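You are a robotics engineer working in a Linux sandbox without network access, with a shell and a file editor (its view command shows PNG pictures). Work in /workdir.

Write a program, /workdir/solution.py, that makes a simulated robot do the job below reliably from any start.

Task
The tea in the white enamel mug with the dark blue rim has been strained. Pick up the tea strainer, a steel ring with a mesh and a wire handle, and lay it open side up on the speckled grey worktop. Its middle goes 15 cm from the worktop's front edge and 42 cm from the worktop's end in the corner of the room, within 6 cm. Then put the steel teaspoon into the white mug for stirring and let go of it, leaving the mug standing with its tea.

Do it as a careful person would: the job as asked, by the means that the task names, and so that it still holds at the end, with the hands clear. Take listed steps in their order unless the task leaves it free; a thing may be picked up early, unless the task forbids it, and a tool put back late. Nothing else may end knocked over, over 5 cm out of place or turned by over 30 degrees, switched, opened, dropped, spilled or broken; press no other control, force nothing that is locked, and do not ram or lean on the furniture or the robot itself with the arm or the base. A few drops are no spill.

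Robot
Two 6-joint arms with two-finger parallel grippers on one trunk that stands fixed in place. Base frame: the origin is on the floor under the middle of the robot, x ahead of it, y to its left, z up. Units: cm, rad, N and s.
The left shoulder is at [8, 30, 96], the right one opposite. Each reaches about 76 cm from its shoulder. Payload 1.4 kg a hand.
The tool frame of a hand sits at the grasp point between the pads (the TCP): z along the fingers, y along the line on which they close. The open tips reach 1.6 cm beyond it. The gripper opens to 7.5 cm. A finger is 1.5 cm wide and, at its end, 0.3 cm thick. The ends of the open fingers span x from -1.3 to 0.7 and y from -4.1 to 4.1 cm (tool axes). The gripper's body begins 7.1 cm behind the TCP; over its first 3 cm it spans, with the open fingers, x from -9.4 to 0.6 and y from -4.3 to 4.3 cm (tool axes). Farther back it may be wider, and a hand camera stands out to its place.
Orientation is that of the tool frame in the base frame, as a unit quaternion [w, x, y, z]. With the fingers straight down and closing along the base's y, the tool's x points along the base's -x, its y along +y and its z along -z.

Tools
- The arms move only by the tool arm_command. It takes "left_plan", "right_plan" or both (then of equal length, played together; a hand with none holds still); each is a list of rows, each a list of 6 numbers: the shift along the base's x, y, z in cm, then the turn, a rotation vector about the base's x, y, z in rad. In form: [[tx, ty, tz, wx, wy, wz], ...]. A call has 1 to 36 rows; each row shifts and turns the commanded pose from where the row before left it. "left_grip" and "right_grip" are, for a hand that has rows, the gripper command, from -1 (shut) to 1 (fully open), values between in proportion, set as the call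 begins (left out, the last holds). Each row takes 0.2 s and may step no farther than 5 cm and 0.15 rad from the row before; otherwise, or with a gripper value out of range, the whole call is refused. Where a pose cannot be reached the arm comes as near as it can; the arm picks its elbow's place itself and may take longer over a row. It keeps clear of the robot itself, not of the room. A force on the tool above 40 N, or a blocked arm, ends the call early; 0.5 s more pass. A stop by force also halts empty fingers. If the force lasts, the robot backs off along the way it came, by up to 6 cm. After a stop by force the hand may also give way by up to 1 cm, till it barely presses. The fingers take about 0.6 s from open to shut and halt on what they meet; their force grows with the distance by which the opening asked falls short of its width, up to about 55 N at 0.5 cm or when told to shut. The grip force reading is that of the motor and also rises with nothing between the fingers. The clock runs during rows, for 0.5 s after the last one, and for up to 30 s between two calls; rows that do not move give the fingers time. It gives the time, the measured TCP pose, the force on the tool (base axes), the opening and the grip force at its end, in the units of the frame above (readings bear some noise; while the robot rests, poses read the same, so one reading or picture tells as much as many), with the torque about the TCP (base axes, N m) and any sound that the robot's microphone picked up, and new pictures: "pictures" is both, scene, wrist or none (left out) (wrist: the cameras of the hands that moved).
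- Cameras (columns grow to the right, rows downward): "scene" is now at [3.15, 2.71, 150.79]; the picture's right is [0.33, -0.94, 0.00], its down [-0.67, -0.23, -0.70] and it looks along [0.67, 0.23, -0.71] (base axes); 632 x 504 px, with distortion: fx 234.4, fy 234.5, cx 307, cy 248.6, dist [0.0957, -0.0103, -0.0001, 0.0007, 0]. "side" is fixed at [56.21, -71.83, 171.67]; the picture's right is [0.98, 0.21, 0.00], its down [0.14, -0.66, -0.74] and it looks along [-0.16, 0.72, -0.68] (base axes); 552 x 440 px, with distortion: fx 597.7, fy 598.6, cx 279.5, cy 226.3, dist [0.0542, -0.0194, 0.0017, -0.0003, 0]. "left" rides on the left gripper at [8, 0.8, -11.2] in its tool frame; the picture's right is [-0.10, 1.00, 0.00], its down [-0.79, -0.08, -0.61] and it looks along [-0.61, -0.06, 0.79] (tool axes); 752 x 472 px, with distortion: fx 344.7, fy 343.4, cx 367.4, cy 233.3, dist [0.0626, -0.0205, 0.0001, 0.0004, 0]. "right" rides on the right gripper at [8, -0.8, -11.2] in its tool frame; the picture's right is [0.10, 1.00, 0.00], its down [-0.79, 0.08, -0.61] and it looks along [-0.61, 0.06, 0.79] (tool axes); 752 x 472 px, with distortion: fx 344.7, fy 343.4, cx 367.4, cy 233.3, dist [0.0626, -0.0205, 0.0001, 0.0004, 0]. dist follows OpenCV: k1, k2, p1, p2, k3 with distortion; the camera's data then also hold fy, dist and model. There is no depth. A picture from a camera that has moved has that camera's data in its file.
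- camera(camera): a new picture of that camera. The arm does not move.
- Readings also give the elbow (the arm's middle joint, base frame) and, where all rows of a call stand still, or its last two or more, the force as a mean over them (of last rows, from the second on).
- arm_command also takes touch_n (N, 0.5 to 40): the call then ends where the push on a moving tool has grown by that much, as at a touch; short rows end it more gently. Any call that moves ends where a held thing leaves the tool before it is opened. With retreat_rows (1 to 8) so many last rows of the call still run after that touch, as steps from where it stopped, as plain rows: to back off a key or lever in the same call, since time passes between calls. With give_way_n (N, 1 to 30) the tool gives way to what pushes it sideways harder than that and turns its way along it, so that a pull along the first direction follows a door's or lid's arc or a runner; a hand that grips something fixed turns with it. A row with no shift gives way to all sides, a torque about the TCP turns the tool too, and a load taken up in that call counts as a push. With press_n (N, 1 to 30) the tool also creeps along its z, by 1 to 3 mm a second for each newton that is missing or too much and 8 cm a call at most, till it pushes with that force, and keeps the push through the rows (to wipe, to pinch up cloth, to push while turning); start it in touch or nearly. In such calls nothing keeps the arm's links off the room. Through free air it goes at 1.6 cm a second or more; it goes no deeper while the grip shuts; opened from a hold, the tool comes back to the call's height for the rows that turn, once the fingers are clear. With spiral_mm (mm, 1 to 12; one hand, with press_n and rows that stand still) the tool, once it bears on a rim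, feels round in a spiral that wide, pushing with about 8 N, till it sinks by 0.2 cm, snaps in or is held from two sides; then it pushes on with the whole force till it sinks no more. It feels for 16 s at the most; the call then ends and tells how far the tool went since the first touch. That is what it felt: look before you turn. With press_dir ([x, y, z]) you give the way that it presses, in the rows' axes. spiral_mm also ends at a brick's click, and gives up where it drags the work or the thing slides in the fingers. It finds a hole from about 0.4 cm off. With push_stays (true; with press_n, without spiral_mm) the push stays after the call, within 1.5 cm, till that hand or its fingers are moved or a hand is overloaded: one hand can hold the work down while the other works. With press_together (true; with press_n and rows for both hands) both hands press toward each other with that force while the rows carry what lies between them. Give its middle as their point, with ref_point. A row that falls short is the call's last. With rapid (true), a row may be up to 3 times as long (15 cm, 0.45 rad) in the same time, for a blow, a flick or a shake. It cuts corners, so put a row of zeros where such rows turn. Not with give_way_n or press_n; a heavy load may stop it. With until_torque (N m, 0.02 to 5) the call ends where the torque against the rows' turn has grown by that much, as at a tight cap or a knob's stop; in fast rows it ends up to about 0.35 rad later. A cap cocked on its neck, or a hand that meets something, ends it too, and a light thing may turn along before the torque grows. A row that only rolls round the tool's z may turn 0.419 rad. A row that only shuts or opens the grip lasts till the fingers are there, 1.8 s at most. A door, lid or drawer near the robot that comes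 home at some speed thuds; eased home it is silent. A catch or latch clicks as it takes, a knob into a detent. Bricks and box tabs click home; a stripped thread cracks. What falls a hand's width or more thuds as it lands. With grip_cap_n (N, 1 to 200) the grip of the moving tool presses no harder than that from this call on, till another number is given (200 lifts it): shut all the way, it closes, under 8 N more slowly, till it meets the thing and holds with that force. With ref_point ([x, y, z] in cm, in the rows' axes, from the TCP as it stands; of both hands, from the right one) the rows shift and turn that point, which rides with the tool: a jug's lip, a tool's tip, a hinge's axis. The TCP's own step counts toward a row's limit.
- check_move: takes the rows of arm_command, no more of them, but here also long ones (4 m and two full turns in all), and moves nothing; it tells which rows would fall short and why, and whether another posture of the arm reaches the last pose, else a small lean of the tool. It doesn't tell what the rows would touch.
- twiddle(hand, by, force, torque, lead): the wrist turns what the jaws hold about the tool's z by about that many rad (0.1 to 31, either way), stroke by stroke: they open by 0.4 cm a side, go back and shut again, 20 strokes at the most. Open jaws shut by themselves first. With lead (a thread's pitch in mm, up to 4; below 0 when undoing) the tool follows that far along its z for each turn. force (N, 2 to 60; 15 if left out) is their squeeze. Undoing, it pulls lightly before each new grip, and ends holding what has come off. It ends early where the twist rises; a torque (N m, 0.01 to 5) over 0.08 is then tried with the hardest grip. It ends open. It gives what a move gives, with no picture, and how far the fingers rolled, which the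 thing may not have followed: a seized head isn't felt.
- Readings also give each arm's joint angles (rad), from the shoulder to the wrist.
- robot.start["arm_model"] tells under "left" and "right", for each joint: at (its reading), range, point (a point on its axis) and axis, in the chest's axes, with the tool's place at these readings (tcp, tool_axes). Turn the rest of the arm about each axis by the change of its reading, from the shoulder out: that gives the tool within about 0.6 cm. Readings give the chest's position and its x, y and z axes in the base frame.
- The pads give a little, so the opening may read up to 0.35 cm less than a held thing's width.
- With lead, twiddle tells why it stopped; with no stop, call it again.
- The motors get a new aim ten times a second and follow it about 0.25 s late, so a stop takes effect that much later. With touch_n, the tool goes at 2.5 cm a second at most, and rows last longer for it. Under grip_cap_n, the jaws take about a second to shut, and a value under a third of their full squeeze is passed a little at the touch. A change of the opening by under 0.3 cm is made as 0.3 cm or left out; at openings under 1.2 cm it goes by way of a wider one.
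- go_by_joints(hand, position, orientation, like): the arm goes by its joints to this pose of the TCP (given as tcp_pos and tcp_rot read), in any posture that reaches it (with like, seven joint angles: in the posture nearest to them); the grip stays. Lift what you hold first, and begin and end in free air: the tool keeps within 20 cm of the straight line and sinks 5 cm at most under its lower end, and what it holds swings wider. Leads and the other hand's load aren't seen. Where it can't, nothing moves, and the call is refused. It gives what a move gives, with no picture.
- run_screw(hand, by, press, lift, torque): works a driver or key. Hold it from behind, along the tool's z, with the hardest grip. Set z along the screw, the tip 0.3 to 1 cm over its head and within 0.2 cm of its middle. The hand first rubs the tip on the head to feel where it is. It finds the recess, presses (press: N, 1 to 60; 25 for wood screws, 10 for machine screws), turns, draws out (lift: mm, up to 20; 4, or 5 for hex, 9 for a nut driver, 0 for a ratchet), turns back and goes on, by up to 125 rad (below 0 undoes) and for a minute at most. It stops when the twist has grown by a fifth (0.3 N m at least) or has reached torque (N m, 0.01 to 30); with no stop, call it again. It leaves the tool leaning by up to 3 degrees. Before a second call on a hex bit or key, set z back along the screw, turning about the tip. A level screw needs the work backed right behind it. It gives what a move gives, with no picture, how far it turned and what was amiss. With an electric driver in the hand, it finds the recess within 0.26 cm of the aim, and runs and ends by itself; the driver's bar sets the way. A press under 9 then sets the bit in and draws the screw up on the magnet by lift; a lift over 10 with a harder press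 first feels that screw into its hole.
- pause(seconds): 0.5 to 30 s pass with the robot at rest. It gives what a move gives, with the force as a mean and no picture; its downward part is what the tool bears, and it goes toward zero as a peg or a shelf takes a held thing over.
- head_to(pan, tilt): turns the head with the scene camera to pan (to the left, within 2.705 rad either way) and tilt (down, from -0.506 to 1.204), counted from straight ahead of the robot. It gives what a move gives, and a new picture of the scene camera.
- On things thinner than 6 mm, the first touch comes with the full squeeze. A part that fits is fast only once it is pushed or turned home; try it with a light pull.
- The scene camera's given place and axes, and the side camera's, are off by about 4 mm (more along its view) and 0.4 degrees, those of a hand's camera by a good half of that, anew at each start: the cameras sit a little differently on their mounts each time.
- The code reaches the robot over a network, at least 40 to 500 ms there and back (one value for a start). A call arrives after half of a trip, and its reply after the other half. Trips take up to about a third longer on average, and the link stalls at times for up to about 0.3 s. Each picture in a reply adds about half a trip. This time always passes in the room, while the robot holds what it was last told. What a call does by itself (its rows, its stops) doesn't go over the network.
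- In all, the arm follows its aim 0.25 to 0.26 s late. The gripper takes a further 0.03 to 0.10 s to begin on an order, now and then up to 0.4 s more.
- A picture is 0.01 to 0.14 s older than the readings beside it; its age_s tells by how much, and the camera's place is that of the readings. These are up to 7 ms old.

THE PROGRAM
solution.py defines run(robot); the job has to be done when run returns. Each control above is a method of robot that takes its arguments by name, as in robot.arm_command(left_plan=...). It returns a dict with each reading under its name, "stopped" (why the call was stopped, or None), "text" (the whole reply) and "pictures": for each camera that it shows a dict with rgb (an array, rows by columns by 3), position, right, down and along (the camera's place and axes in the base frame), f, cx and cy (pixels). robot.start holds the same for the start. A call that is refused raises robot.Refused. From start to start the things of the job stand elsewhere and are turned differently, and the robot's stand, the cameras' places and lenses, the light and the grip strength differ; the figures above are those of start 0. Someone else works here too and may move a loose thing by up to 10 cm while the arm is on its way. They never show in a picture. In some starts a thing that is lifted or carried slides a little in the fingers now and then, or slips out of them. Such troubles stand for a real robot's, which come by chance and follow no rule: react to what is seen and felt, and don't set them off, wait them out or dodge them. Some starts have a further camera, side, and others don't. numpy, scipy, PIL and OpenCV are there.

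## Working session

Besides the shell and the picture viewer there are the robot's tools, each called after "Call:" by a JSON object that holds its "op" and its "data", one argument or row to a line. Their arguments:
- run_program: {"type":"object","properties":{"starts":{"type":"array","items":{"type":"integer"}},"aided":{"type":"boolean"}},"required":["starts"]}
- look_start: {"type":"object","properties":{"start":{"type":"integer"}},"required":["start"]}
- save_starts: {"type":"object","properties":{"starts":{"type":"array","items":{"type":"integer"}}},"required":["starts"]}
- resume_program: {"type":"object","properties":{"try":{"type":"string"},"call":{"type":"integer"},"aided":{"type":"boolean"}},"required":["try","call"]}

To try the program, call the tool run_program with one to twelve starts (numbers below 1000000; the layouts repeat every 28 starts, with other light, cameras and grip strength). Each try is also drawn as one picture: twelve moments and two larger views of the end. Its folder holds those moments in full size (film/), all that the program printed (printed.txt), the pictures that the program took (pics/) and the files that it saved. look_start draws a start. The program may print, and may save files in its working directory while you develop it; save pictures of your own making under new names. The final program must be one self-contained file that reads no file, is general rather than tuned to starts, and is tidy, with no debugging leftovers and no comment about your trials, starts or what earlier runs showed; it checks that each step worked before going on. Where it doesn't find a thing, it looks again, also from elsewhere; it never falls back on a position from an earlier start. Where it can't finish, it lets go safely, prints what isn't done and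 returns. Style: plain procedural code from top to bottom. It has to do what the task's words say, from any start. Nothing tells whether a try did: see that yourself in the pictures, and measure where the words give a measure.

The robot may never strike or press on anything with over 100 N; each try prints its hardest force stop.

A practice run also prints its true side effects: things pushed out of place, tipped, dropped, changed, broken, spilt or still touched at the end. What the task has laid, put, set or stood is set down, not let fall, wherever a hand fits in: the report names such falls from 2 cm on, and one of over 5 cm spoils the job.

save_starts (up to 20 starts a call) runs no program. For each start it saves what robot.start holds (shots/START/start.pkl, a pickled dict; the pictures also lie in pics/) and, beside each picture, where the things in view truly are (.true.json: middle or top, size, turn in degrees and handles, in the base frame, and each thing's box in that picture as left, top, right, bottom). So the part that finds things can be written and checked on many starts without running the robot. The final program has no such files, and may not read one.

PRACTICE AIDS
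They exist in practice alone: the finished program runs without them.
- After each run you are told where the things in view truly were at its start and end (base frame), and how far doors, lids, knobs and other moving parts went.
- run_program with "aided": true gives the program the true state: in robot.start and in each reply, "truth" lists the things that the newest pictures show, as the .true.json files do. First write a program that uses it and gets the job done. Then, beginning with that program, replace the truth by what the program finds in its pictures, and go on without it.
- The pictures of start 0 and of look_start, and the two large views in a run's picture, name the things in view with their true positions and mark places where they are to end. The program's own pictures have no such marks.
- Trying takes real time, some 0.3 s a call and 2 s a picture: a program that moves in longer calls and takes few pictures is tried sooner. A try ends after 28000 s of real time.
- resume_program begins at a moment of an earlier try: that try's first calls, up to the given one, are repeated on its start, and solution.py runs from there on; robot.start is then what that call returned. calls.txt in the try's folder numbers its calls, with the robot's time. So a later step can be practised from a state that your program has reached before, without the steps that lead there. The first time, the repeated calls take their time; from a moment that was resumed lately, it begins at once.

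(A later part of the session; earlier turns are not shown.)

```bash
cd /workdir; ls; ls runs; for s in 2 11 17 23 21; do echo "== $s"; cat runs/006_start$s/notes.txt; done
```

```text
crop.py
dev
mont.py
pics
runs
shots
solution.py
src
start0
summ.py
v
003_start0
004_start0
005_start1
005_start3
006_start11
006_start13
006_start17
006_start2
006_start21
006_start23
006_start3
006_start5
== 2
strainer plan [left -11.8 25 0 0 0.42 0.61]
  11 at open 5.01 0 Fz 2 miss [0 -0 -0.1] thing [44.7 5.8 100.7] -90 8 in tool [-6.8 -0 3.2]
  12 shut open 1.7 57.4 Fz 1.7 miss [0 0 -0.2] thing [44.7 5.8 100.7] -89 8 in tool [-6.8 -0 3.1]
   expect [-6.7 0 3.2]
  13 lifted open 1.7 56.3 Fz -3.7 miss [-0.2 -0.2 -0.4] thing [44.4 6.1 104.2] -89 8 in tool [-7 -0.1 3.3]
  16 over open 1.7 57.1 Fz 2.2 miss [-0.3 0.1 0.2] thing [51.8 20.3 98.7] 0 4 in tool [-6.8 0.2 3.1]
  17 down open 1.7 57.2 Fz 2.3 miss [-0.1 -0.1 0.3] thing [52.6 20.1 94] 0 4 in tool [-6.9 0.2 3.1]
  18 open open 5.01 0.1 Fz 1.7 miss [-0.1 -0 0.3] thing [52.2 20.1 93.4] 0 3 in tool [-6.2 0.2 3.4]
off goal [-1.2 0.1]
spoon plan [right -3.3 180 35 -24 8 2.87 5.5]
  33 down open 4.39 0.1 Fz -0.6 miss [0.1 -0.1 0.8] thing [59.4 -8.2 91.7] -107 0 in tool [2.6 -1.3 -1]
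   tip z -0.16
  34 shut open 0 40 Fz 2.7 miss [0.1 0 0.7] thing [59.4 -8.2 91.7] -107 5 in tool [2.6 -1.4 -1.1]
   expect [2.8 -0 -0.9]
  35 lifted open 0 40.8 Fz -0.3 miss [0 0.1 -0.9] thing [59.4 -8.2 91.7] -107 5 in tool [3.6 -1.2 1]
spoon plan [right -3.3 180 35 -24 8 2.87 5.5]
  48 down open 4.39 0 Fz 4.8 miss [-0 0 1.2] thing [59.4 -8.2 91.7] -107 5 in tool [2.3 -1.5 -1.1]
   tip z -0.42
  49 shut open 0 43.8 Fz 1.6 miss [0.5 0.3 1.3] thing [58.8 -8 91.7] -115 5 in tool [2.8 -0.7 -1.7]
   expect [2.8 -0 -0.9]
  50 lifted open 0 43.9 Fz 1.5 miss [-0 -0 -0.4] thing [58.8 -8 91.7] -115 5 in tool [4 -0.6 1.2]
spoon plan [right -2.5 180 35 -12 8 1.63 5.05]
  63 down open 3.8 0 Fz 6.5 miss [0.1 0 1.3] thing [58.8 -8 91.7] -115 5 in tool [2 -0.7 -0.8]
   tip z -0.39
  64 shut open 0.59 56.5 Fz 2.3 miss [0.4 0.2 1.3] thing [58 -7 91.7] -129 18 in tool [1.8 0.7 -1]
   expect [2.2 -0 -0.5]
  65 lifted open 0.59 57.1 Fz -2.6 miss [-0.2 -0 -0.6] thing [57.1 -7.4 94.4] -128 17 in tool [1.9 0.9 -0.9]
  68 over open 0.59 57.2 Fz 10 miss [2.1 1.7 6.4] thing [51.3 8.3 94.4] -41 47 in tool [0.7 -1.1 -1.6]
  !! call 69 None [right hand out of reach, approached as far as the arm can: row 2 (row 2: joint 4, 6 at its end (1 is at the shoulder); short by 0.3 cm and 0.035 rad)]
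  70 in open 0.59 56.6 Fz 11.7 miss [0 0 0] thing [50.5 8.3 94.2] -40 46 in tool [0.9 0.6 -0.5]
  71 open open 2.48 0.1 Fz 13.4 miss [-0.3 0.3 0.5] thing [53.3 11.4 91.8] -29 176 in tool [4.2 -1.2 2.9]
  !! call 76 None [right hand out of reach, approached as far as the arm can: row 15 (row 15: joint 4 at its end (1 is at the shoulder); short by 1.1 cm and 0.122 rad)]
  77 end open 7.49 0 Fz 0.6 miss [0 0 0] thing [53.3 11.4 91.8] -29 176 in tool [-17.3 -14.9 -7.1]
== 11
strainer plan [left -11.8 30 0 0 0.51 0.77]
  13 at open 5 0.1 Fz -2.4 miss [-0.1 -0 -0.5] thing [49.7 1.3 100.7] -90 8 in tool [-6.2 0 4]
  14 shut open 1.7 54.3 Fz 0.6 miss [-0.1 0.1 -0.4] thing [49.7 1.4 100.8] -89 8 in tool [-6.2 0 3.9]
   expect [-6.4 0 3.8]
  15 lifted open 1.7 54.5 Fz -2.1 miss [-0.3 -0.1 -0] thing [49.3 1.8 104.1] -89 8 in tool [-6.4 -0.1 4.1]
  18 over open 1.7 54.3 Fz 2.3 miss [-0.2 -0.5 0.4] thing [51.8 19.4 97.9] -31 6 in tool [-6.1 -0.2 4.4]
  19 down open 1.7 53.8 Fz 2.5 miss [0.1 -0.1 0.7] thing [52.7 19.6 93.7] -30 5 in tool [-6.1 -0.1 4.3]
  20 open open 5 0.1 Fz 1 miss [0 -0.1 0.4] thing [52.5 19.8 93.4] -30 3 in tool [-6 -0 4.1]
off goal [-0.9 -0.2]
spoon plan [right 1 180 40 0 8 0.45 to 43.4 -12 -75 15 1.77 5.64]
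  36 down open 3.37 0.7 Fz 7.4 miss [0.1 -0 2.1] thing [63.7 -13.6 91.7] -127 0 in tool [-0.3 0.1 2]
   tip z 0.51
  37 shut open 0.41 53.8 Fz 3.4 miss [0.3 0 2] thing [63.9 -13.6 91.7] -128 1 in tool [-0.3 0 1.9]
   expect [-0.7 0 1.6]
  38 lifted open 0.41 53.7 Fz -2.4 miss [-0.1 0.1 0.4] thing [63.3 -13.7 94.5] -128 2 in tool [-0.4 0.1 2]
  40 put open 0.41 53.9 Fz 1.9 miss [0.2 -0.2 0.5] thing [43.5 -12.4 92] -76 6 in tool [-0.3 0 1.8]
  43 let go open 3.4 0.1 Fz -1.7 miss [-0.1 -0.1 -0.9] thing [43.5 -12.4 91.7] -77 5 in tool [0.3 -0.1 4.7]
spoon plan [left -3.3 0 30 12 0 0.31 1.55]
  54 down open 3.81 0.4 Fz 10.2 miss [1 -2.7 5.4] thing [43.5 -12.4 91.7] -77 5 in tool [0.8 -0.7 4]
   tip z 2.73
  55 shut open 0 40.8 Fz 8.8 miss [0.4 -3 5.2] thing [43.5 -12.4 91.7] -77 5 in tool [0.7 0 3.8]
   expect [-2.7 0 2.6]
  56 lifted open 0 40.6 Fz -2.4 miss [-0.7 0 0.9] thing [43.5 -12.4 91.7] -77 5 in tool [-1.2 0.1 6.2]
spoon plan [left -3.3 0 30 12 0 0.31 1.55]
  69 down open 3.81 0.1 Fz 10.9 miss [1.3 -1.8 5.4] thing [43.5 -12.4 91.7] -77 5 in tool [0.8 -0.8 3.9]
   tip z 2.69
  70 shut open 0 40.9 Fz 9.2 miss [0.4 -2.4 5.3] thing [43.5 -12.4 91.7] -77 5 in tool [0.9 0.3 3.7]
   expect [-2.7 0 2.6]
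  71 lifted open 0 41.3 Fz -2 miss [-0.8 -0.2 1] thing [43.5 -12.4 91.7] -77 5 in tool [-0.9 0.3 6.1]
spoon plan [left -3.3 0 30 12 0 0.31 1.55]
  84 down open 3.81 0.2 Fz 10.7 miss [1.1 -2 5.4] thing [43.5 -12.4 91.7] -77 5 in tool [0.8 -0.8 3.9]
   tip z 2.64
  85 shut open 0 40.5 Fz 8.4 miss [0.2 -2.5 5.2] thing [43.5 -12.4 91.7] -77 5 in tool [0.7 0.4 3.7]
   expect [-2.7 0 2.6]
  86 lifted open 0 40.2 Fz -1 miss [-0.8 -0.2 1] thing [43.5 -12.4 91.7] -77 5 in tool [-1 0.3 6.2]
spoon plan [left -3.3 0 30 12 0 0.31 1.55]
  99 down open 3.81 0 Fz 10.1 miss [1.5 -1.7 5.3] thing [43.5 -12.4 91.7] -77 5 in tool [0.7 -0.9 3.8]
   tip z 2.56
  100 shut open 0 41.6 Fz 10.2 miss [0.5 -2.2 5.1] thing [43.5 -12.4 91.7] -77 5 in tool [0.7 0.3 3.6]
   expect [-2.7 0 2.6]
  101 lifted open 0 41.3 Fz -1.8 miss [-0.9 -0.2 0.9] thing [43.5 -12.4 91.7] -77 5 in tool [-1 0.4 6.1]
== 17
strainer plan [left -11.8 45 10 14 3.55 3.77]
  12 at open 5 0 Fz 2 miss [-0 0.2 0.8] thing [64.7 2.1 100.7] -90 8 in tool [-5.2 -1.1 5.4]
  13 shut open 1.62 50.2 Fz -0.6 miss [-0 0.2 0.6] thing [65.3 2.2 100.9] -82 15 in tool [-5.5 -0.5 5.3]
   expect [-5.3 0 5.4]
  14 lifted open 1.62 49.9 Fz -1.7 miss [0 -0.1 -0.9] thing [65 2.7 103.4] -82 17 in tool [-5.5 -0.8 5.5]
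  17 over open 1.62 50 Fz 0.8 miss [-0.1 -0.2 -1.1] thing [66.2 19.6 97.6] -21 27 in tool [-5.7 -0.4 4.5]
  18 down open 1.62 50.5 Fz 2.3 miss [-0.2 -0.2 0.4] thing [67 19.5 94.8] -21 26 in tool [-5.8 -0.3 4.5]
  19 open open 5.02 0.2 Fz 2.2 miss [-0.2 -0.1 0.4] thing [66 18.3 93.4] -23 3 in tool [-4.3 -1.8 4.8]
off goal [-2.4 -1.7]
spoon plan [right 1 180 45 0 0 0 to 58.4 0 -75 30 5.09 11.88]
  34 down open 3.4 0.1 Fz 7 miss [0 0.2 2] thing [62.6 -11.2 91.7] -172 0 in tool [0.3 -0.1 2.2]
   tip z 0.99
  35 shut open 0.46 50.1 Fz 3.9 miss [0.3 0.4 2] thing [62.7 -11.3 91.7] -171 9 in tool [0.5 -0.4 2.1]
   expect [-0.6 0 1.7]
  36 lifted open 0.46 50.5 Fz -3.7 miss [-0.2 0 -1.2] thing [61.6 -11.7 92.1] -171 8 in tool [0.6 -0.4 2.2]
  38 put open 0.46 50.2 Fz 1.7 miss [0.1 -0.2 0.7] thing [58.5 -1.3 91.9] -75 21 in tool [0.6 0.3 1.4]
  41 let go open 3.36 0 Fz -1.4 miss [-0.1 0.1 -1.4] thing [58.7 -1.2 91.7] -75 0 in tool [0.7 -0.2 3.7]
spoon plan [left -4.4 0 50 12 0 2.78 5.12]
  51 down open 3.8 0 Fz 2.5 miss [0 0.1 0.9] thing [58.7 -1.2 91.7] -75 0 in tool [-2.6 -1.1 4.2]
   tip z -0.08
  52 shut open 0 38.4 Fz 2.2 miss [0 0.1 0.9] thing [58.7 -1.2 91.7] -75 0 in tool [-2.6 -1.1 4.1]
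   expect [-2.8 0 4.4]
  53 lifted open 0 38.5 Fz -2.9 miss [-0.1 -0 -1.1] thing [58.7 -1.2 91.7] -75 0 in tool [-1.7 -0.8 5.8]
spoon plan [left -4.4 0 50 12 0 2.78 5.12]
  65 down open 3.8 0.1 Fz 2.4 miss [0.1 0.1 0.9] thing [58.7 -1.2 91.7] -75 0 in tool [-2.6 -1.1 4.1]
   tip z -0.06
  66 shut open 0 38.5 Fz 2.1 miss [0.2 -0 0.7] thing [58.9 -1.2 91.7] -76 0 in tool [-2.7 -1 4]
   expect [-2.8 0 4.4]
  67 lifted open 0 38.7 Fz -2.7 miss [-0 -0.1 -1.2] thing [58.9 -1.2 91.7] -76 0 in tool [-1.7 -0.7 5.7]
spoon plan [left -4.4 0 50 12 0 3.26 5.61]
  79 down open 3.8 0.1 Fz 0.6 miss [0 0.1 0.8] thing [58.9 -1.2 91.7] -76 0 in tool [-2.8 -1.1 4.1]
   tip z -0.25
  80 shut open 0 38.7 Fz 0.2 miss [0.1 0.1 0.8] thing [58.9 -1.2 91.7] -76 0 in tool [-2.8 -1.2 4]
   expect [-2.8 0 4.4]
  81 lifted open 0 38.7 Fz -2.9 miss [-0 -0 -1.2] thing [58.8 -1.2 91.7] -76 5 in tool [-1.8 -1 5.6]
spoon plan [left -4.4 0 50 12 0 3.1 5.45]
  93 down open 3.8 0 Fz 4.2 miss [0.1 0.1 0.9] thing [58.8 -1.2 91.7] -76 5 in tool [-2.7 -1.1 4.1]
   tip z -0.13
  94 shut open 0.13 50.1 Fz 2.2 miss [0.1 0.1 0.5] thing [59.2 -1.2 92.1] -73 84 in tool [-3.4 -0.6 3.8]
   expect [-2.8 0 4.4]
  95 lifted open 0.13 50 Fz -2.5 miss [-0.3 0 -1.8] thing [58.5 -0.9 93.4] -72 86 in tool [-3.4 -0.8 3.9]
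  98 over open 0.17 50.7 Fz -8 miss [-3.3 -2 -2.8] thing [56 -2.4 105.4] -56 122 in tool [0.8 0.6 5.3]
  100 in open 0.15 50 Fz 1.7 miss [-2.7 -2.1 0.9] thing [58.2 -3.2 101.1] -56 129 in tool [1.3 0.3 5.2]
  101 open open 2.54 0.1 Fz 2.3 miss [-0.3 -0.2 0.9] thing [56.5 3.8 91.7] -113 5 in tool [-6.2 9 4.8]
  106 end open 7.46 0 Fz 2.1 miss [0.3 -0.1 0.3] thing [56.5 3.8 91.7] -113 5 in tool [-17.7 -34 22.6]
== 23
strainer plan [left -11.8 30 0 14 1.52 1.71]
  13 at open 4.99 0.2 Fz -3.5 miss [0.1 0.1 -0.8] thing [56.9 5.8 100.7] -90 8 in tool [-6.5 -0 3.8]
  14 shut open 1.62 57 Fz -0.1 miss [0.1 0.1 -0.7] thing [57.1 5.8 100.7] -90 8 in tool [-6.4 0.2 3.9]
   expect [-6.4 0 3.8]
  15 lifted open 1.62 57.3 Fz -3.7 miss [-0.1 -0.2 0.1] thing [56.5 6.1 104.5] -90 8 in tool [-6.7 0 4]
  18 over open 1.62 56.5 Fz 2.2 miss [-0.2 0.1 0.5] thing [67.3 20.3 98.5] -3 13 in tool [-6.7 0.2 4.3]
  19 down open 1.62 56.7 Fz -0.3 miss [0.1 -0.1 1.1] thing [68.2 20.1 94.6] -3 12 in tool [-6.7 0.2 4.2]
  20 open open 5.02 0 Fz 0 miss [0.2 0.1 1.2] thing [67.9 19.6 93.4] -3 3 in tool [-5.5 -0.4 5]
off goal [-0.5 -0.4]
spoon plan [right -3.3 0 45 0 0 0 1.71]
  35 down open 3.39 0 Fz 1.5 miss [0 0.2 0.7] thing [57.5 -13 91.7] 6 0 in tool [-2 -0.2 3]
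   tip z -0.09
  36 shut open 0.67 57.2 Fz 1.7 miss [0 0.2 0.6] thing [57.5 -12.6 91.7] 2 5 in tool [-2 0.2 3]
   expect [-2.3 0 3.4]
  37 lifted open 0.67 56.9 Fz -3.9 miss [-0.3 -0.1 -1.1] thing [56.4 -13.1 93.4] 3 5 in tool [-2 0.1 3]
  !! call 38 stopped in row 6 (right hand): the held thing left the tool; the commanded pose is now the measured one []
  40 over open 0 44.1 Fz 1.2 miss [0 0 0] thing [43.2 -11.5 6.2] -27 63 in tool [65.5 45.4 53.5]
spoon plan [right 1 0 45 0 0 18.74 to 64.4 -12 15 0 1.71 23.45]
  52 down open 3.39 0 Fz 1.6 miss [-0.1 0.3 0] thing [44.1 -7.6 0.8] -43 176 in tool [65.1 -0 64.3]
   tip z -0.17
  53 shut open 0 43.9 Fz 0.8 miss [-0 0.3 -0] thing [44.1 -7.6 0.8] -43 176 in tool [65 -0.2 64.3]
   expect [0.8 0 0.3]
  54 lifted open 0 43.9 Fz -2.6 miss [-0.1 -0.3 -0.8] thing [44.1 -7.6 0.8] -43 176 in tool [66.3 2.5 66.2]
spoon plan [right 1 0 45 0 0 18.74 to 64.4 -12 15 0 1.71 23.45]
  67 down open 3.39 0.2 Fz 1.1 miss [-0.1 0.1 -0.1] thing [44.1 -7.6 0.8] -43 176 in tool [64.8 0.4 64]
   tip z -0.55
  68 shut open 0 43.5 Fz -0.1 miss [-0.1 0.1 -0.1] thing [44.1 -7.6 0.8] -43 176 in tool [64.9 0.5 64]
   expect [0.8 0 0.3]
  69 lifted open 0 43.7 Fz -1.8 miss [-0 -0.3 -0.6] thing [44.1 -7.6 0.8] -43 176 in tool [66.3 2.4 66.4]
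spoon plan [right 1 0 45 0 0 18.74 to 64.4 -12 15 0 1.71 23.45]
  81 down open 3.45 0 Fz -0.2 miss [-0 0.2 -0] thing [44.1 -7.6 0.8] -43 176 in tool [64.9 0 63.8]
   tip z -0.6
  82 shut open 0 44 Fz 1 miss [-0 0.2 -0] thing [44.1 -7.6 0.8] -43 176 in tool [64.9 0 63.8]
   expect [0.8 0 0.3]
  83 lifted open 0 44.2 Fz -2.1 miss [-0.1 -0.2 -0.7] thing [44.1 -7.6 0.8] -43 176 in tool [66.5 2.4 66.1]
spoon plan [right 1 0 45 0 0 18.74 to 64.4 -12 15 0 1.71 23.45]
  95 down open 3.45 0.1 Fz 0.5 miss [0 0 0.1] thing [44.1 -7.6 0.8] -43 176 in tool [64.8 -0.1 64.1]
   tip z -0.47
  96 shut open 0 44.4 Fz -0.1 miss [-0 0.1 0.1] thing [44.1 -7.6 0.8] -43 176 in tool [64.8 -0.1 64.2]
   expect [0.8 0 0.3]
  97 lifted open 0 43.7 Fz -2.3 miss [-0.1 -0.3 -0.8] thing [44.1 -7.6 0.8] -43 176 in tool [66.5 2.3 66.1]
== 21
strainer plan [left -11.8 35 0 7 0.9 1.09]
  11 at open 4.99 0.1 Fz 2 miss [0.1 0 0.1] thing [54 5.8 100.7] -90 8 in tool [-6 -0 4.5]
  12 shut open 1.7 59.8 Fz 0.4 miss [0.1 0 0.1] thing [53.5 5.8 100.7] -93 8 in tool [-6.1 -0.5 4.4]
   expect [-6.1 0 4.4]
  13 lifted open 1.7 60.4 Fz -3.6 miss [-0.3 -0.2 0.1] thing [52.9 6.2 104.2] -93 8 in tool [-6.2 -0.7 4.6]
  16 over open 1.66 59.7 Fz 0 miss [-0.2 -0 -0.2] thing [51 19.6 99.2] -4 12 in tool [-6.4 -0.3 2.9]
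  17 down open 1.66 60.2 Fz 2.3 miss [-0.2 -0.1 0.2] thing [51.6 19.3 94.9] -4 12 in tool [-6.3 -0.6 2.9]
  18 open open 4.99 0.1 Fz 1.3 miss [-0.2 -0.1 0.2] thing [51.5 18.2 93.4] -7 3 in tool [-5.2 -1.7 3.8]
off goal [-1.9 -1.8]
spoon plan [right -3.3 0 40 -24 0 1.15 2.91]
  34 down open 4.38 0.1 Fz 8.1 miss [0.1 0.1 2.2] thing [55.8 -13.9 91.7] 97 0 in tool [-1.2 1.6 3.5]
   tip z 1.07
  35 shut open 0.13 60.2 Fz 6.1 miss [0.9 0.1 2.2] thing [58.2 -13.2 92.1] 83 91 in tool [-2.3 0.3 3.9]
   expect [-2.4 0 3.1]
  36 lifted open 0.13 59.9 Fz -2.9 miss [-0.1 0.2 0.4] thing [56.7 -13.4 94.3] 83 95 in tool [-2.4 0.5 4.1]
  39 over open 0.13 59.6 Fz -5.3 miss [-0.1 -0.2 -0.2] thing [53.7 1.4 103.7] 106 76 in tool [-3.2 1.9 5.6]
  41 in open 0.13 60 Fz 5.4 miss [0.8 0.1 2.7] thing [55.6 3 97.8] 89 71 in tool [-3.1 2 5.7]
  42 open open 2.62 0 Fz 2.3 miss [0.3 0 1.6] thing [54.7 2.8 97.3] 73 59 in tool [-2.7 1.7 5.1]
  47 end open 7.49 0.1 Fz 2.6 miss [0.4 -0 0.2] thing [54.7 2.8 97.3] 73 59 in tool [-17.9 40.1 16.1]
```

```bash
cd /workdir; cat src/10_head.py
```

```text
"""Lay the tea strainer on the worktop, then stand the teaspoon in the enamel mug.

Lengths are in cm and in the base frame. A pose is a 4 x 4 matrix; most functions take whole stacks of them.
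"""
import cv2
import numpy as np
from scipy import ndimage
from scipy.spatial.transform import Rotation

HANDS = ("left", "right")
UP = np.array([0.0, 0.0, 1.0])

# The job.
FROM_FRONT, FROM_END, TOLERANCE = 15.0, 42.0, 6.0

# Sizes of the furniture and the things.
WORKTOP = 91.0
MUG_RADIUS, MUG_HEIGHT = 4.3, 8.0

# Strainer frame: origin in the ring's centre, handle along -x, open side +z. Balls are x, y, z, radius.
RING_RADIUS, BOWL_DEPTH, HANDLE_END, STRAINER_MIDDLE = 3.25, 3.0, -13.8, -4.7
SLOPE_ON_MUG, SLOPE_ON_WORKTOP = 21.0, 13.0
STRAINER_BALLS = np.array([[0, 0, 0, 3.3], [4, 0, 0, 0.7]] + [[x, 0, 0, 0.8] for x in (-5, -7, -9, -11, -13)])

# Spoon frame: origin on the worktop under the middle of the lying spoon, bowl along +x.
SPOON_TIP = np.array([7.0, 0.0, 0.7])
SPOON_BALLS = np.array([[5.5, 0, 1.2, 1.5], [3.8, 0, 1.2, 1.3]] + [[x, 0, 0.6, 0.6] for x in (-6.5, -4.5, -2.5, -0.5, 1.5)])

# The hand in its tool frame: one finger as x, z, radius and the rest, with the camera on its stalk, as balls.
FINGER = np.array([[0.35, 1.3, 0.3], [-0.5, 0.5, 0.3], [0.3, 0.2, 0.4], [-1.3, -0.4, 0.4], [0.1, -1.4, 0.6],
                   [-2.2, -1.6, 0.6], [-0.3, -3.3, 1.0], [-3.6, -3.4, 0.9], [-0.6, -5.8, 1.35], [-3.4, -5.8, 1.35],
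                   [-6.0, -5.8, 1.1]])
HAND_BALLS = np.array([[x, y, z, 1.6] for x in (-1.0, -4.4, -7.9) for y in (-2.8, 0.0, 2.8) for z in (-7.3, -9.0)]
                      + [[-4.4, 0, z, 3.0] for z in (-11, -14, -17)]
                      + [[x, 0, -13.3, 1.0] for x in (1.0, 4.0, 6.5)] + [[9.3, y, -13.0, 1.5] for y in (-0.8, 0.8)])
FINGERTIP = np.array([0.35, 0.0, 1.3])
FINGERTIP_RADIUS = 0.3
FULL_OPENING = 7.5


class Unfinished(Exception):
    """The job can't be carried on."""


# ---------------------------------------------------------------- poses

def combinations(*axes):
    """Every combination of the given values, as one flat array for each axis."""
    return [a.ravel().astype(float) for a in np.meshgrid(*axes, indexing="ij")]


def shift(x, y, z):
    x, y, z = np.broadcast_arrays(x, y, z)
    pose = np.zeros(x.shape + (4, 4)) + np.eye(4)
    pose[..., :3, 3] = np.stack([x, y, z], -1)
    return pose


def turn(axis, degrees):
    angle = np.radians(degrees)
    i, j = {"x": (1, 2), "y": (2, 0), "z": (0, 1)}[axis]
    pose = np.zeros(np.shape(angle) + (4, 4)) + np.eye(4)
    pose[..., i, i] = pose[..., j, j] = np.cos(angle)
    pose[..., j, i], pose[..., i, j] = np.sin(angle), -np.sin(angle)
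    return pose


def at(pose, points):
    """Where points given in the frame of each pose lie."""
    points = np.asarray(points, float)
    if points.ndim == 1:
        return pose[..., :3, :3] @ points + pose[..., :3, 3]
    return points @ np.swapaxes(pose[..., :3, :3], -1, -2) + pose[..., None, :3, 3]


def heading(pose):
    return np.degrees(np.arctan2(pose[..., 1, 0], pose[..., 0, 0]))


def pointing_down(tilt):
    """The tool with its fingers down, leaning toward +x by tilt, its camera on the -x side."""
    return turn("y", 180.0 - tilt)


def between(start, end, count):
    """Poses on the straight way from start to end, both included."""
    part = np.linspace(0, 1, count)[:, None]
    swing = Rotation.from_matrix(end[:3, :3] @ start[:3, :3].T).as_rotvec()
    poses = shift(*(start[:3, 3] + part * (end[:3, 3] - start[:3, 3])).T)
    poses[:, :3, :3] = Rotation.from_rotvec(part * swing).as_matrix() @ start[:3, :3]
    return poses


# ---------------------------------------------------------------- the arm's geometry

def read_arm(model, chest):
    """Link lengths and joint ranges, in the angles that joints_for uses."""
    used = [0, 1, 3, 4, 5, 6]
    points, axes = np.array(model["point"], float)[used], np.array(model["axis"], float)[used]
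    tool = shift(*(model["tcp"] + chest))
    tool[:3, :3] = np.array(model["tool_axes"]).T
    outward = np.cross(axes[1], UP)
    wrist = points[5] + axes[5] * ((points[4] - points[5]) @ axes[5])
    chain = [complex((p - points[0]) @ outward, p[2]) for p in (*points[1:4], wrist)]
    arm = {"base": points[0] * [1, 1, 0] + chest, "shoulder": chain[0], "links": np.abs(np.diff(chain)),
           "wrist": tool[:3, :3].T @ (wrist - model["tcp"])}
    sense = np.sign([axes[0][2], -1, -1, -1, axes[4] @ np.cross(tool[:3, 2], axes[1]), axes[5] @ tool[:3, 2]])
    play = (np.array(model["range"]) - np.array(model["at"])[:, None])[used]
    ends = joints_for(arm, tool)[0][:, None] + sense[:, None] * play
    arm["low"], arm["high"] = ends.min(1), ends.max(1)
    return arm


def in_arm_plane(yaw, point):
    """A point of the arm's upright plane, given as outward + 1j * up, as a vector in space."""
    return np.stack([point.real * np.cos(yaw), point.real * np.sin(yaw), point.imag], -1)


def joints_for(arm, tool):
    """The joint angles for tool poses, and the length that the arm has to spare there."""
    upper, fore, link = arm["links"]
    wrist = at(tool, arm["wrist"]) - arm["base"]
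    yaw = np.arctan2(wrist[..., 1], wrist[..., 0])
    local = (turn("z", -np.degrees(yaw)) @ tool)[..., :3, :3]
    pitch = np.arctan2(local[..., 2, 2], local[..., 0, 2])
    swing = np.arcsin(np.clip(local[..., 1, 2], -1, 1))
    hinge = local[..., 2, :] * np.cos(pitch)[..., None] - local[..., 0, :] * np.sin(pitch)[..., None]
    roll = np.arctan2(hinge[..., 1], -hinge[..., 0])
    span = np.hypot(wrist[..., 0], wrist[..., 1]) + 1j * wrist[..., 2] - link * np.exp(1j * pitch) - arm["shoulder"]
    bend = np.arccos(np.clip((np.abs(span) ** 2 - upper ** 2 - fore ** 2) / (2 * upper * fore), -1, 1))
    lift = np.angle(span) + np.arctan2(fore * np.sin(bend), upper + fore * np.cos(bend))
    return np.stack([yaw, lift, -bend, pitch - lift + bend, swing, roll], -1), upper + fore - np.abs(span)


def arm_chain(arm, joints):
    """Elbow, end of the forearm and direction of the wrist link in the arm's plane."""
    ways = np.exp(1j * np.cumsum(joints[..., 1:4], -1))
    elbow = arm["shoulder"] + arm["links"][0] * ways[..., 0]
    return elbow, elbow + arm["links"][1] * ways[..., 1], ways[..., 2]


def tool_for(arm, joints):
    _, forearm, way = arm_chain(arm, joints)
    wrist = arm["base"] + in_arm_plane(joints[..., 0], forearm + arm["links"][2] * way)
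    angles = np.degrees(joints)
    return (shift(*np.moveaxis(wrist, -1, 0)) @ turn("z", angles[..., 0]) @ turn("y", -np.angle(way, deg=True))
            @ turn("z", angles[..., 4]) @ turn("y", 90.0) @ turn("z", angles[..., 5]) @ shift(*-arm["wrist"]))


def joint_room(arm, joints):
    return np.minimum(joints - arm["low"], arm["high"] - joints).min(-1)


def arm_balls(arm, tools, opening, load=None):
    """Balls that cover the load, the fingers, the hand and the arm, in that order: centres and radii."""
    parts = [] if load is None else [(tools, load)]
    parts += [(tools @ shift(0, side * opening / 2, 0), np.c_[FINGER[:, 0], side * FINGER[:, 2], FINGER[:, 1:]])
              for side in (-1, 1)]
    parts.append((tools, HAND_BALLS))
    joints = joints_for(arm, tools)[0]
    elbow, forearm, way = arm_chain(arm, joints)
    flat = np.stack([forearm + way * (arm["links"][2] - 1.5 + 6j), forearm + way * (2 + 3j)]
                    + [forearm + (elbow - forearm) * part for part in np.linspace(0, 1, 7)], -1)
    centres = [at(pose, balls[:, :3]) for pose, balls in parts] + [arm["base"] + in_arm_plane(joints[..., :1], flat)]
    radii = [balls[:, 3] for _, balls in parts] + [np.full(flat.shape[-1], 4.0)]
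    return np.concatenate(centres, -2), np.concatenate(radii)


def held_balls(hold, balls):
    """A held thing's balls in the tool frame; hold is the tool's pose in the thing's frame."""
    return np.c_[at(np.linalg.inv(hold), balls[:, :3]), balls[:, 3]]


# ---------------------------------------------------------------- room to move

def outside_corner(a, b):
    """Signed distance from the region where both a and b are negative."""
    return np.hypot(np.maximum(a, 0), np.maximum(b, 0)) + np.minimum(np.maximum(a, b), 0)


def gap_to_things(job, centres):
    """Distance of points from the enamel mug's wall and from all else that stands on the worktop."""
    height = centres[..., 2] - WORKTOP
    from_axis = np.linalg.norm(centres[..., :2] - job["mug"][:2], axis=-1)
    gap = outside_corner(np.abs(from_axis - MUG_RADIUS + 0.15) - 0.15, height - MUG_HEIGHT)
    cells = np.moveaxis((centres[..., :2] - MAP_CORNER) / MAP_STEP, -1, 0)
    for top, distance in job["clutter"]:
        gap = np.minimum(gap, outside_corner(ndimage.map_coordinates(distance, cells, order=1, mode="nearest"),
                                             height - top))
    return gap


def clearance(job, hand, tools, opening, load=None, touching=False):
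    """The least gap round the arm at each tool pose. With touching, fingers and load may meet the worktop."""
    centres, radii = arm_balls(job[hand], tools, opening, load)
    to_worktop = outside_corner(job["front"] - centres[..., 0], centres[..., 2] - WORKTOP) - radii
    if touching:
        to_worktop = to_worktop[..., 2 * len(FINGER) + (0 if load is None else len(load)):]
    return np.minimum(to_worktop.min(-1), (gap_to_things(job, centres) - radii).min(-1))


def awkwardness(job, hand, tools, opening, cost):
    """Adds to cost how tight each tool pose is for the joints and in the room; infinite if it won't do."""
    joints, spare = joints_for(job[hand], tools)
    room = joint_room(job[hand], joints)
    cost = cost + np.maximum(0, 1 - room / 0.2) + np.maximum(0, 1 - spare / 2.5)
    cost[(room < 0.04) | (spare < 0.6)] = np.inf
    possible = np.flatnonzero(np.isfinite(cost))
    for first in range(0, len(possible), 4000):
        batch = possible[first:first + 4000]
        gap = clearance(job, hand, tools[batch], np.broadcast_to(opening, cost.shape)[batch], touching=True)
        cost[batch] += np.where(gap < 0.4, np.inf, 3 * np.maximum(0, 1 - gap / 3) ** 2)
    return cost


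# ---------------------------------------------------------------- moving

def tool_pose(job, hand):
    w, x, y, z = job["reply"][hand + "_tcp_rot"]
    pose = shift(*job["reply"][hand + "_tcp_pos"])
    pose[:3, :3] = Rotation.from_quat([x, y, z, w]).as_matrix()
    return pose


def opening_of(job, hand):
    return job["reply"][hand + "_opening"]


def follow(job, hand, path, pace):
    """Plays a closely sampled path at about pace cm a row. False if the arm stopped or fell short."""
    turns = Rotation.from_matrix(path[1:, :3, :3] @ np.swapaxes(path[:-1, :3, :3], 1, 2)).magnitude()
    way = np.r_[0, np.cumsum(np.maximum(np.linalg.norm(np.diff(path[:, :3, 3], axis=0), axis=1), 28 * turns))]
    stations = np.searchsorted(way, np.linspace(0, way[-1], int(way[-1] / pace) + 2)[1:-1])
    path = path[np.r_[0, stations, -1].astype(int)]
    for first in range(0, len(path) - 1, 36):
        part = path[first:first + 37]
        turns = Rotation.from_matrix(part[1:, :3, :3] @ np.swapaxes(part[:-1, :3, :3], 1, 2)).as_rotvec()
        rows = np.c_[np.diff(part[:, :3, 3], axis=0), turns].tolist()
        reply = job["reply"] = job["robot"].arm_command(**{hand + "_plan": rows})
        if reply["stopped"] or "out of reach" in reply["text"]:
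            job[hand]["aim"] = tool_pose(job, hand)
            return False
        job[hand]["aim"] = part[-1]
    return True


def go_straight(job, hand, goal, pace=1.5):
    return follow(job, hand, between(job[hand]["aim"], goal, 200), pace)


def travel(job, hand, goal, load=None, pace=3.0):
    """Goes to goal joint by joint, with the arm raised on the way as far as it takes to keep clear."""
    arm = job[hand]
    start, end = joints_for(arm, arm["aim"])[0], joints_for(arm, goal)[0]
    end = np.clip(end, arm["low"] + 0.01, arm["high"] - 0.01)
    part = np.linspace(0, 1, 401)
    best_cost, best_path = np.inf, None
    for rise, lead, lag in zip(*combinations([0, 0.08, 0.16, 0.26, 0.4, 0.6], [0, 0.25], [0, 0.25])):
        joints = start + np.interp(part, [lead, 1 - lag], [0, 1])[:, None] * (end - start)
        joints[:, 1] += rise * np.sin(np.pi / 2 * np.interp(part, [0, 0.3, 0.7, 1], [0, 1, 1, 0]))
        path = tool_for(arm, joints)
        probes = path[::10]
        gap = clearance(job, hand, probes, opening_of(job, hand), load)
        wanted = np.minimum(4.0, np.minimum(*(gap[i] + 0.3 * np.linalg.norm(probes[:, :3, 3] - probes[i, :3, 3], axis=1)
                                              for i in (0, -1))))
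        cost = np.max(wanted - gap) + 2 * rise + 0.2 * (lead + lag)
        if cost < best_cost and gap.min() > min(0.8, gap[0], gap[-1]) - 0.3 and joints[:, 1].max() < arm["high"][1]:
            best_cost, best_path = cost, path
    return best_path is not None and follow(job, hand, best_path, pace)


def set_opening(job, hand, opening, **options):
    job["reply"] = job["robot"].arm_command(**{hand + "_plan": [[0.0] * 6] * 3,
                                               hand + "_grip": 2 * opening / FULL_OPENING - 1}, **options)


def settle(job, hand, goal, within=0.25):
    """Takes out what the soft joints have left between the tool and goal."""
    for _ in range(2):
        miss = goal[:3, 3] - tool_pose(job, hand)[:3, 3]
        if np.linalg.norm(miss) > within:
            go_straight(job, hand, shift(*np.clip(0.8 * miss, -1, 1)) @ job[hand]["aim"])


def park(job, hand):
    """Draws the arm back over its own base, clear of the worktop and out of the head's view."""
    side = np.sign(job[hand]["base"][1])
    goal = shift(*(job[hand]["base"] + [19, 3 * side, 8])) @ turn("z", 10 * side) @ pointing_down(25.0)
    if np.linalg.norm(goal[:3, 3] - job[hand]["aim"][:3, 3]) > 2:
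        travel(job, hand, goal)


MAP_CORNER, MAP_STEP, MAP_SHAPE = np.array([20.0, -60.0]), 0.25, (360, 560)
```

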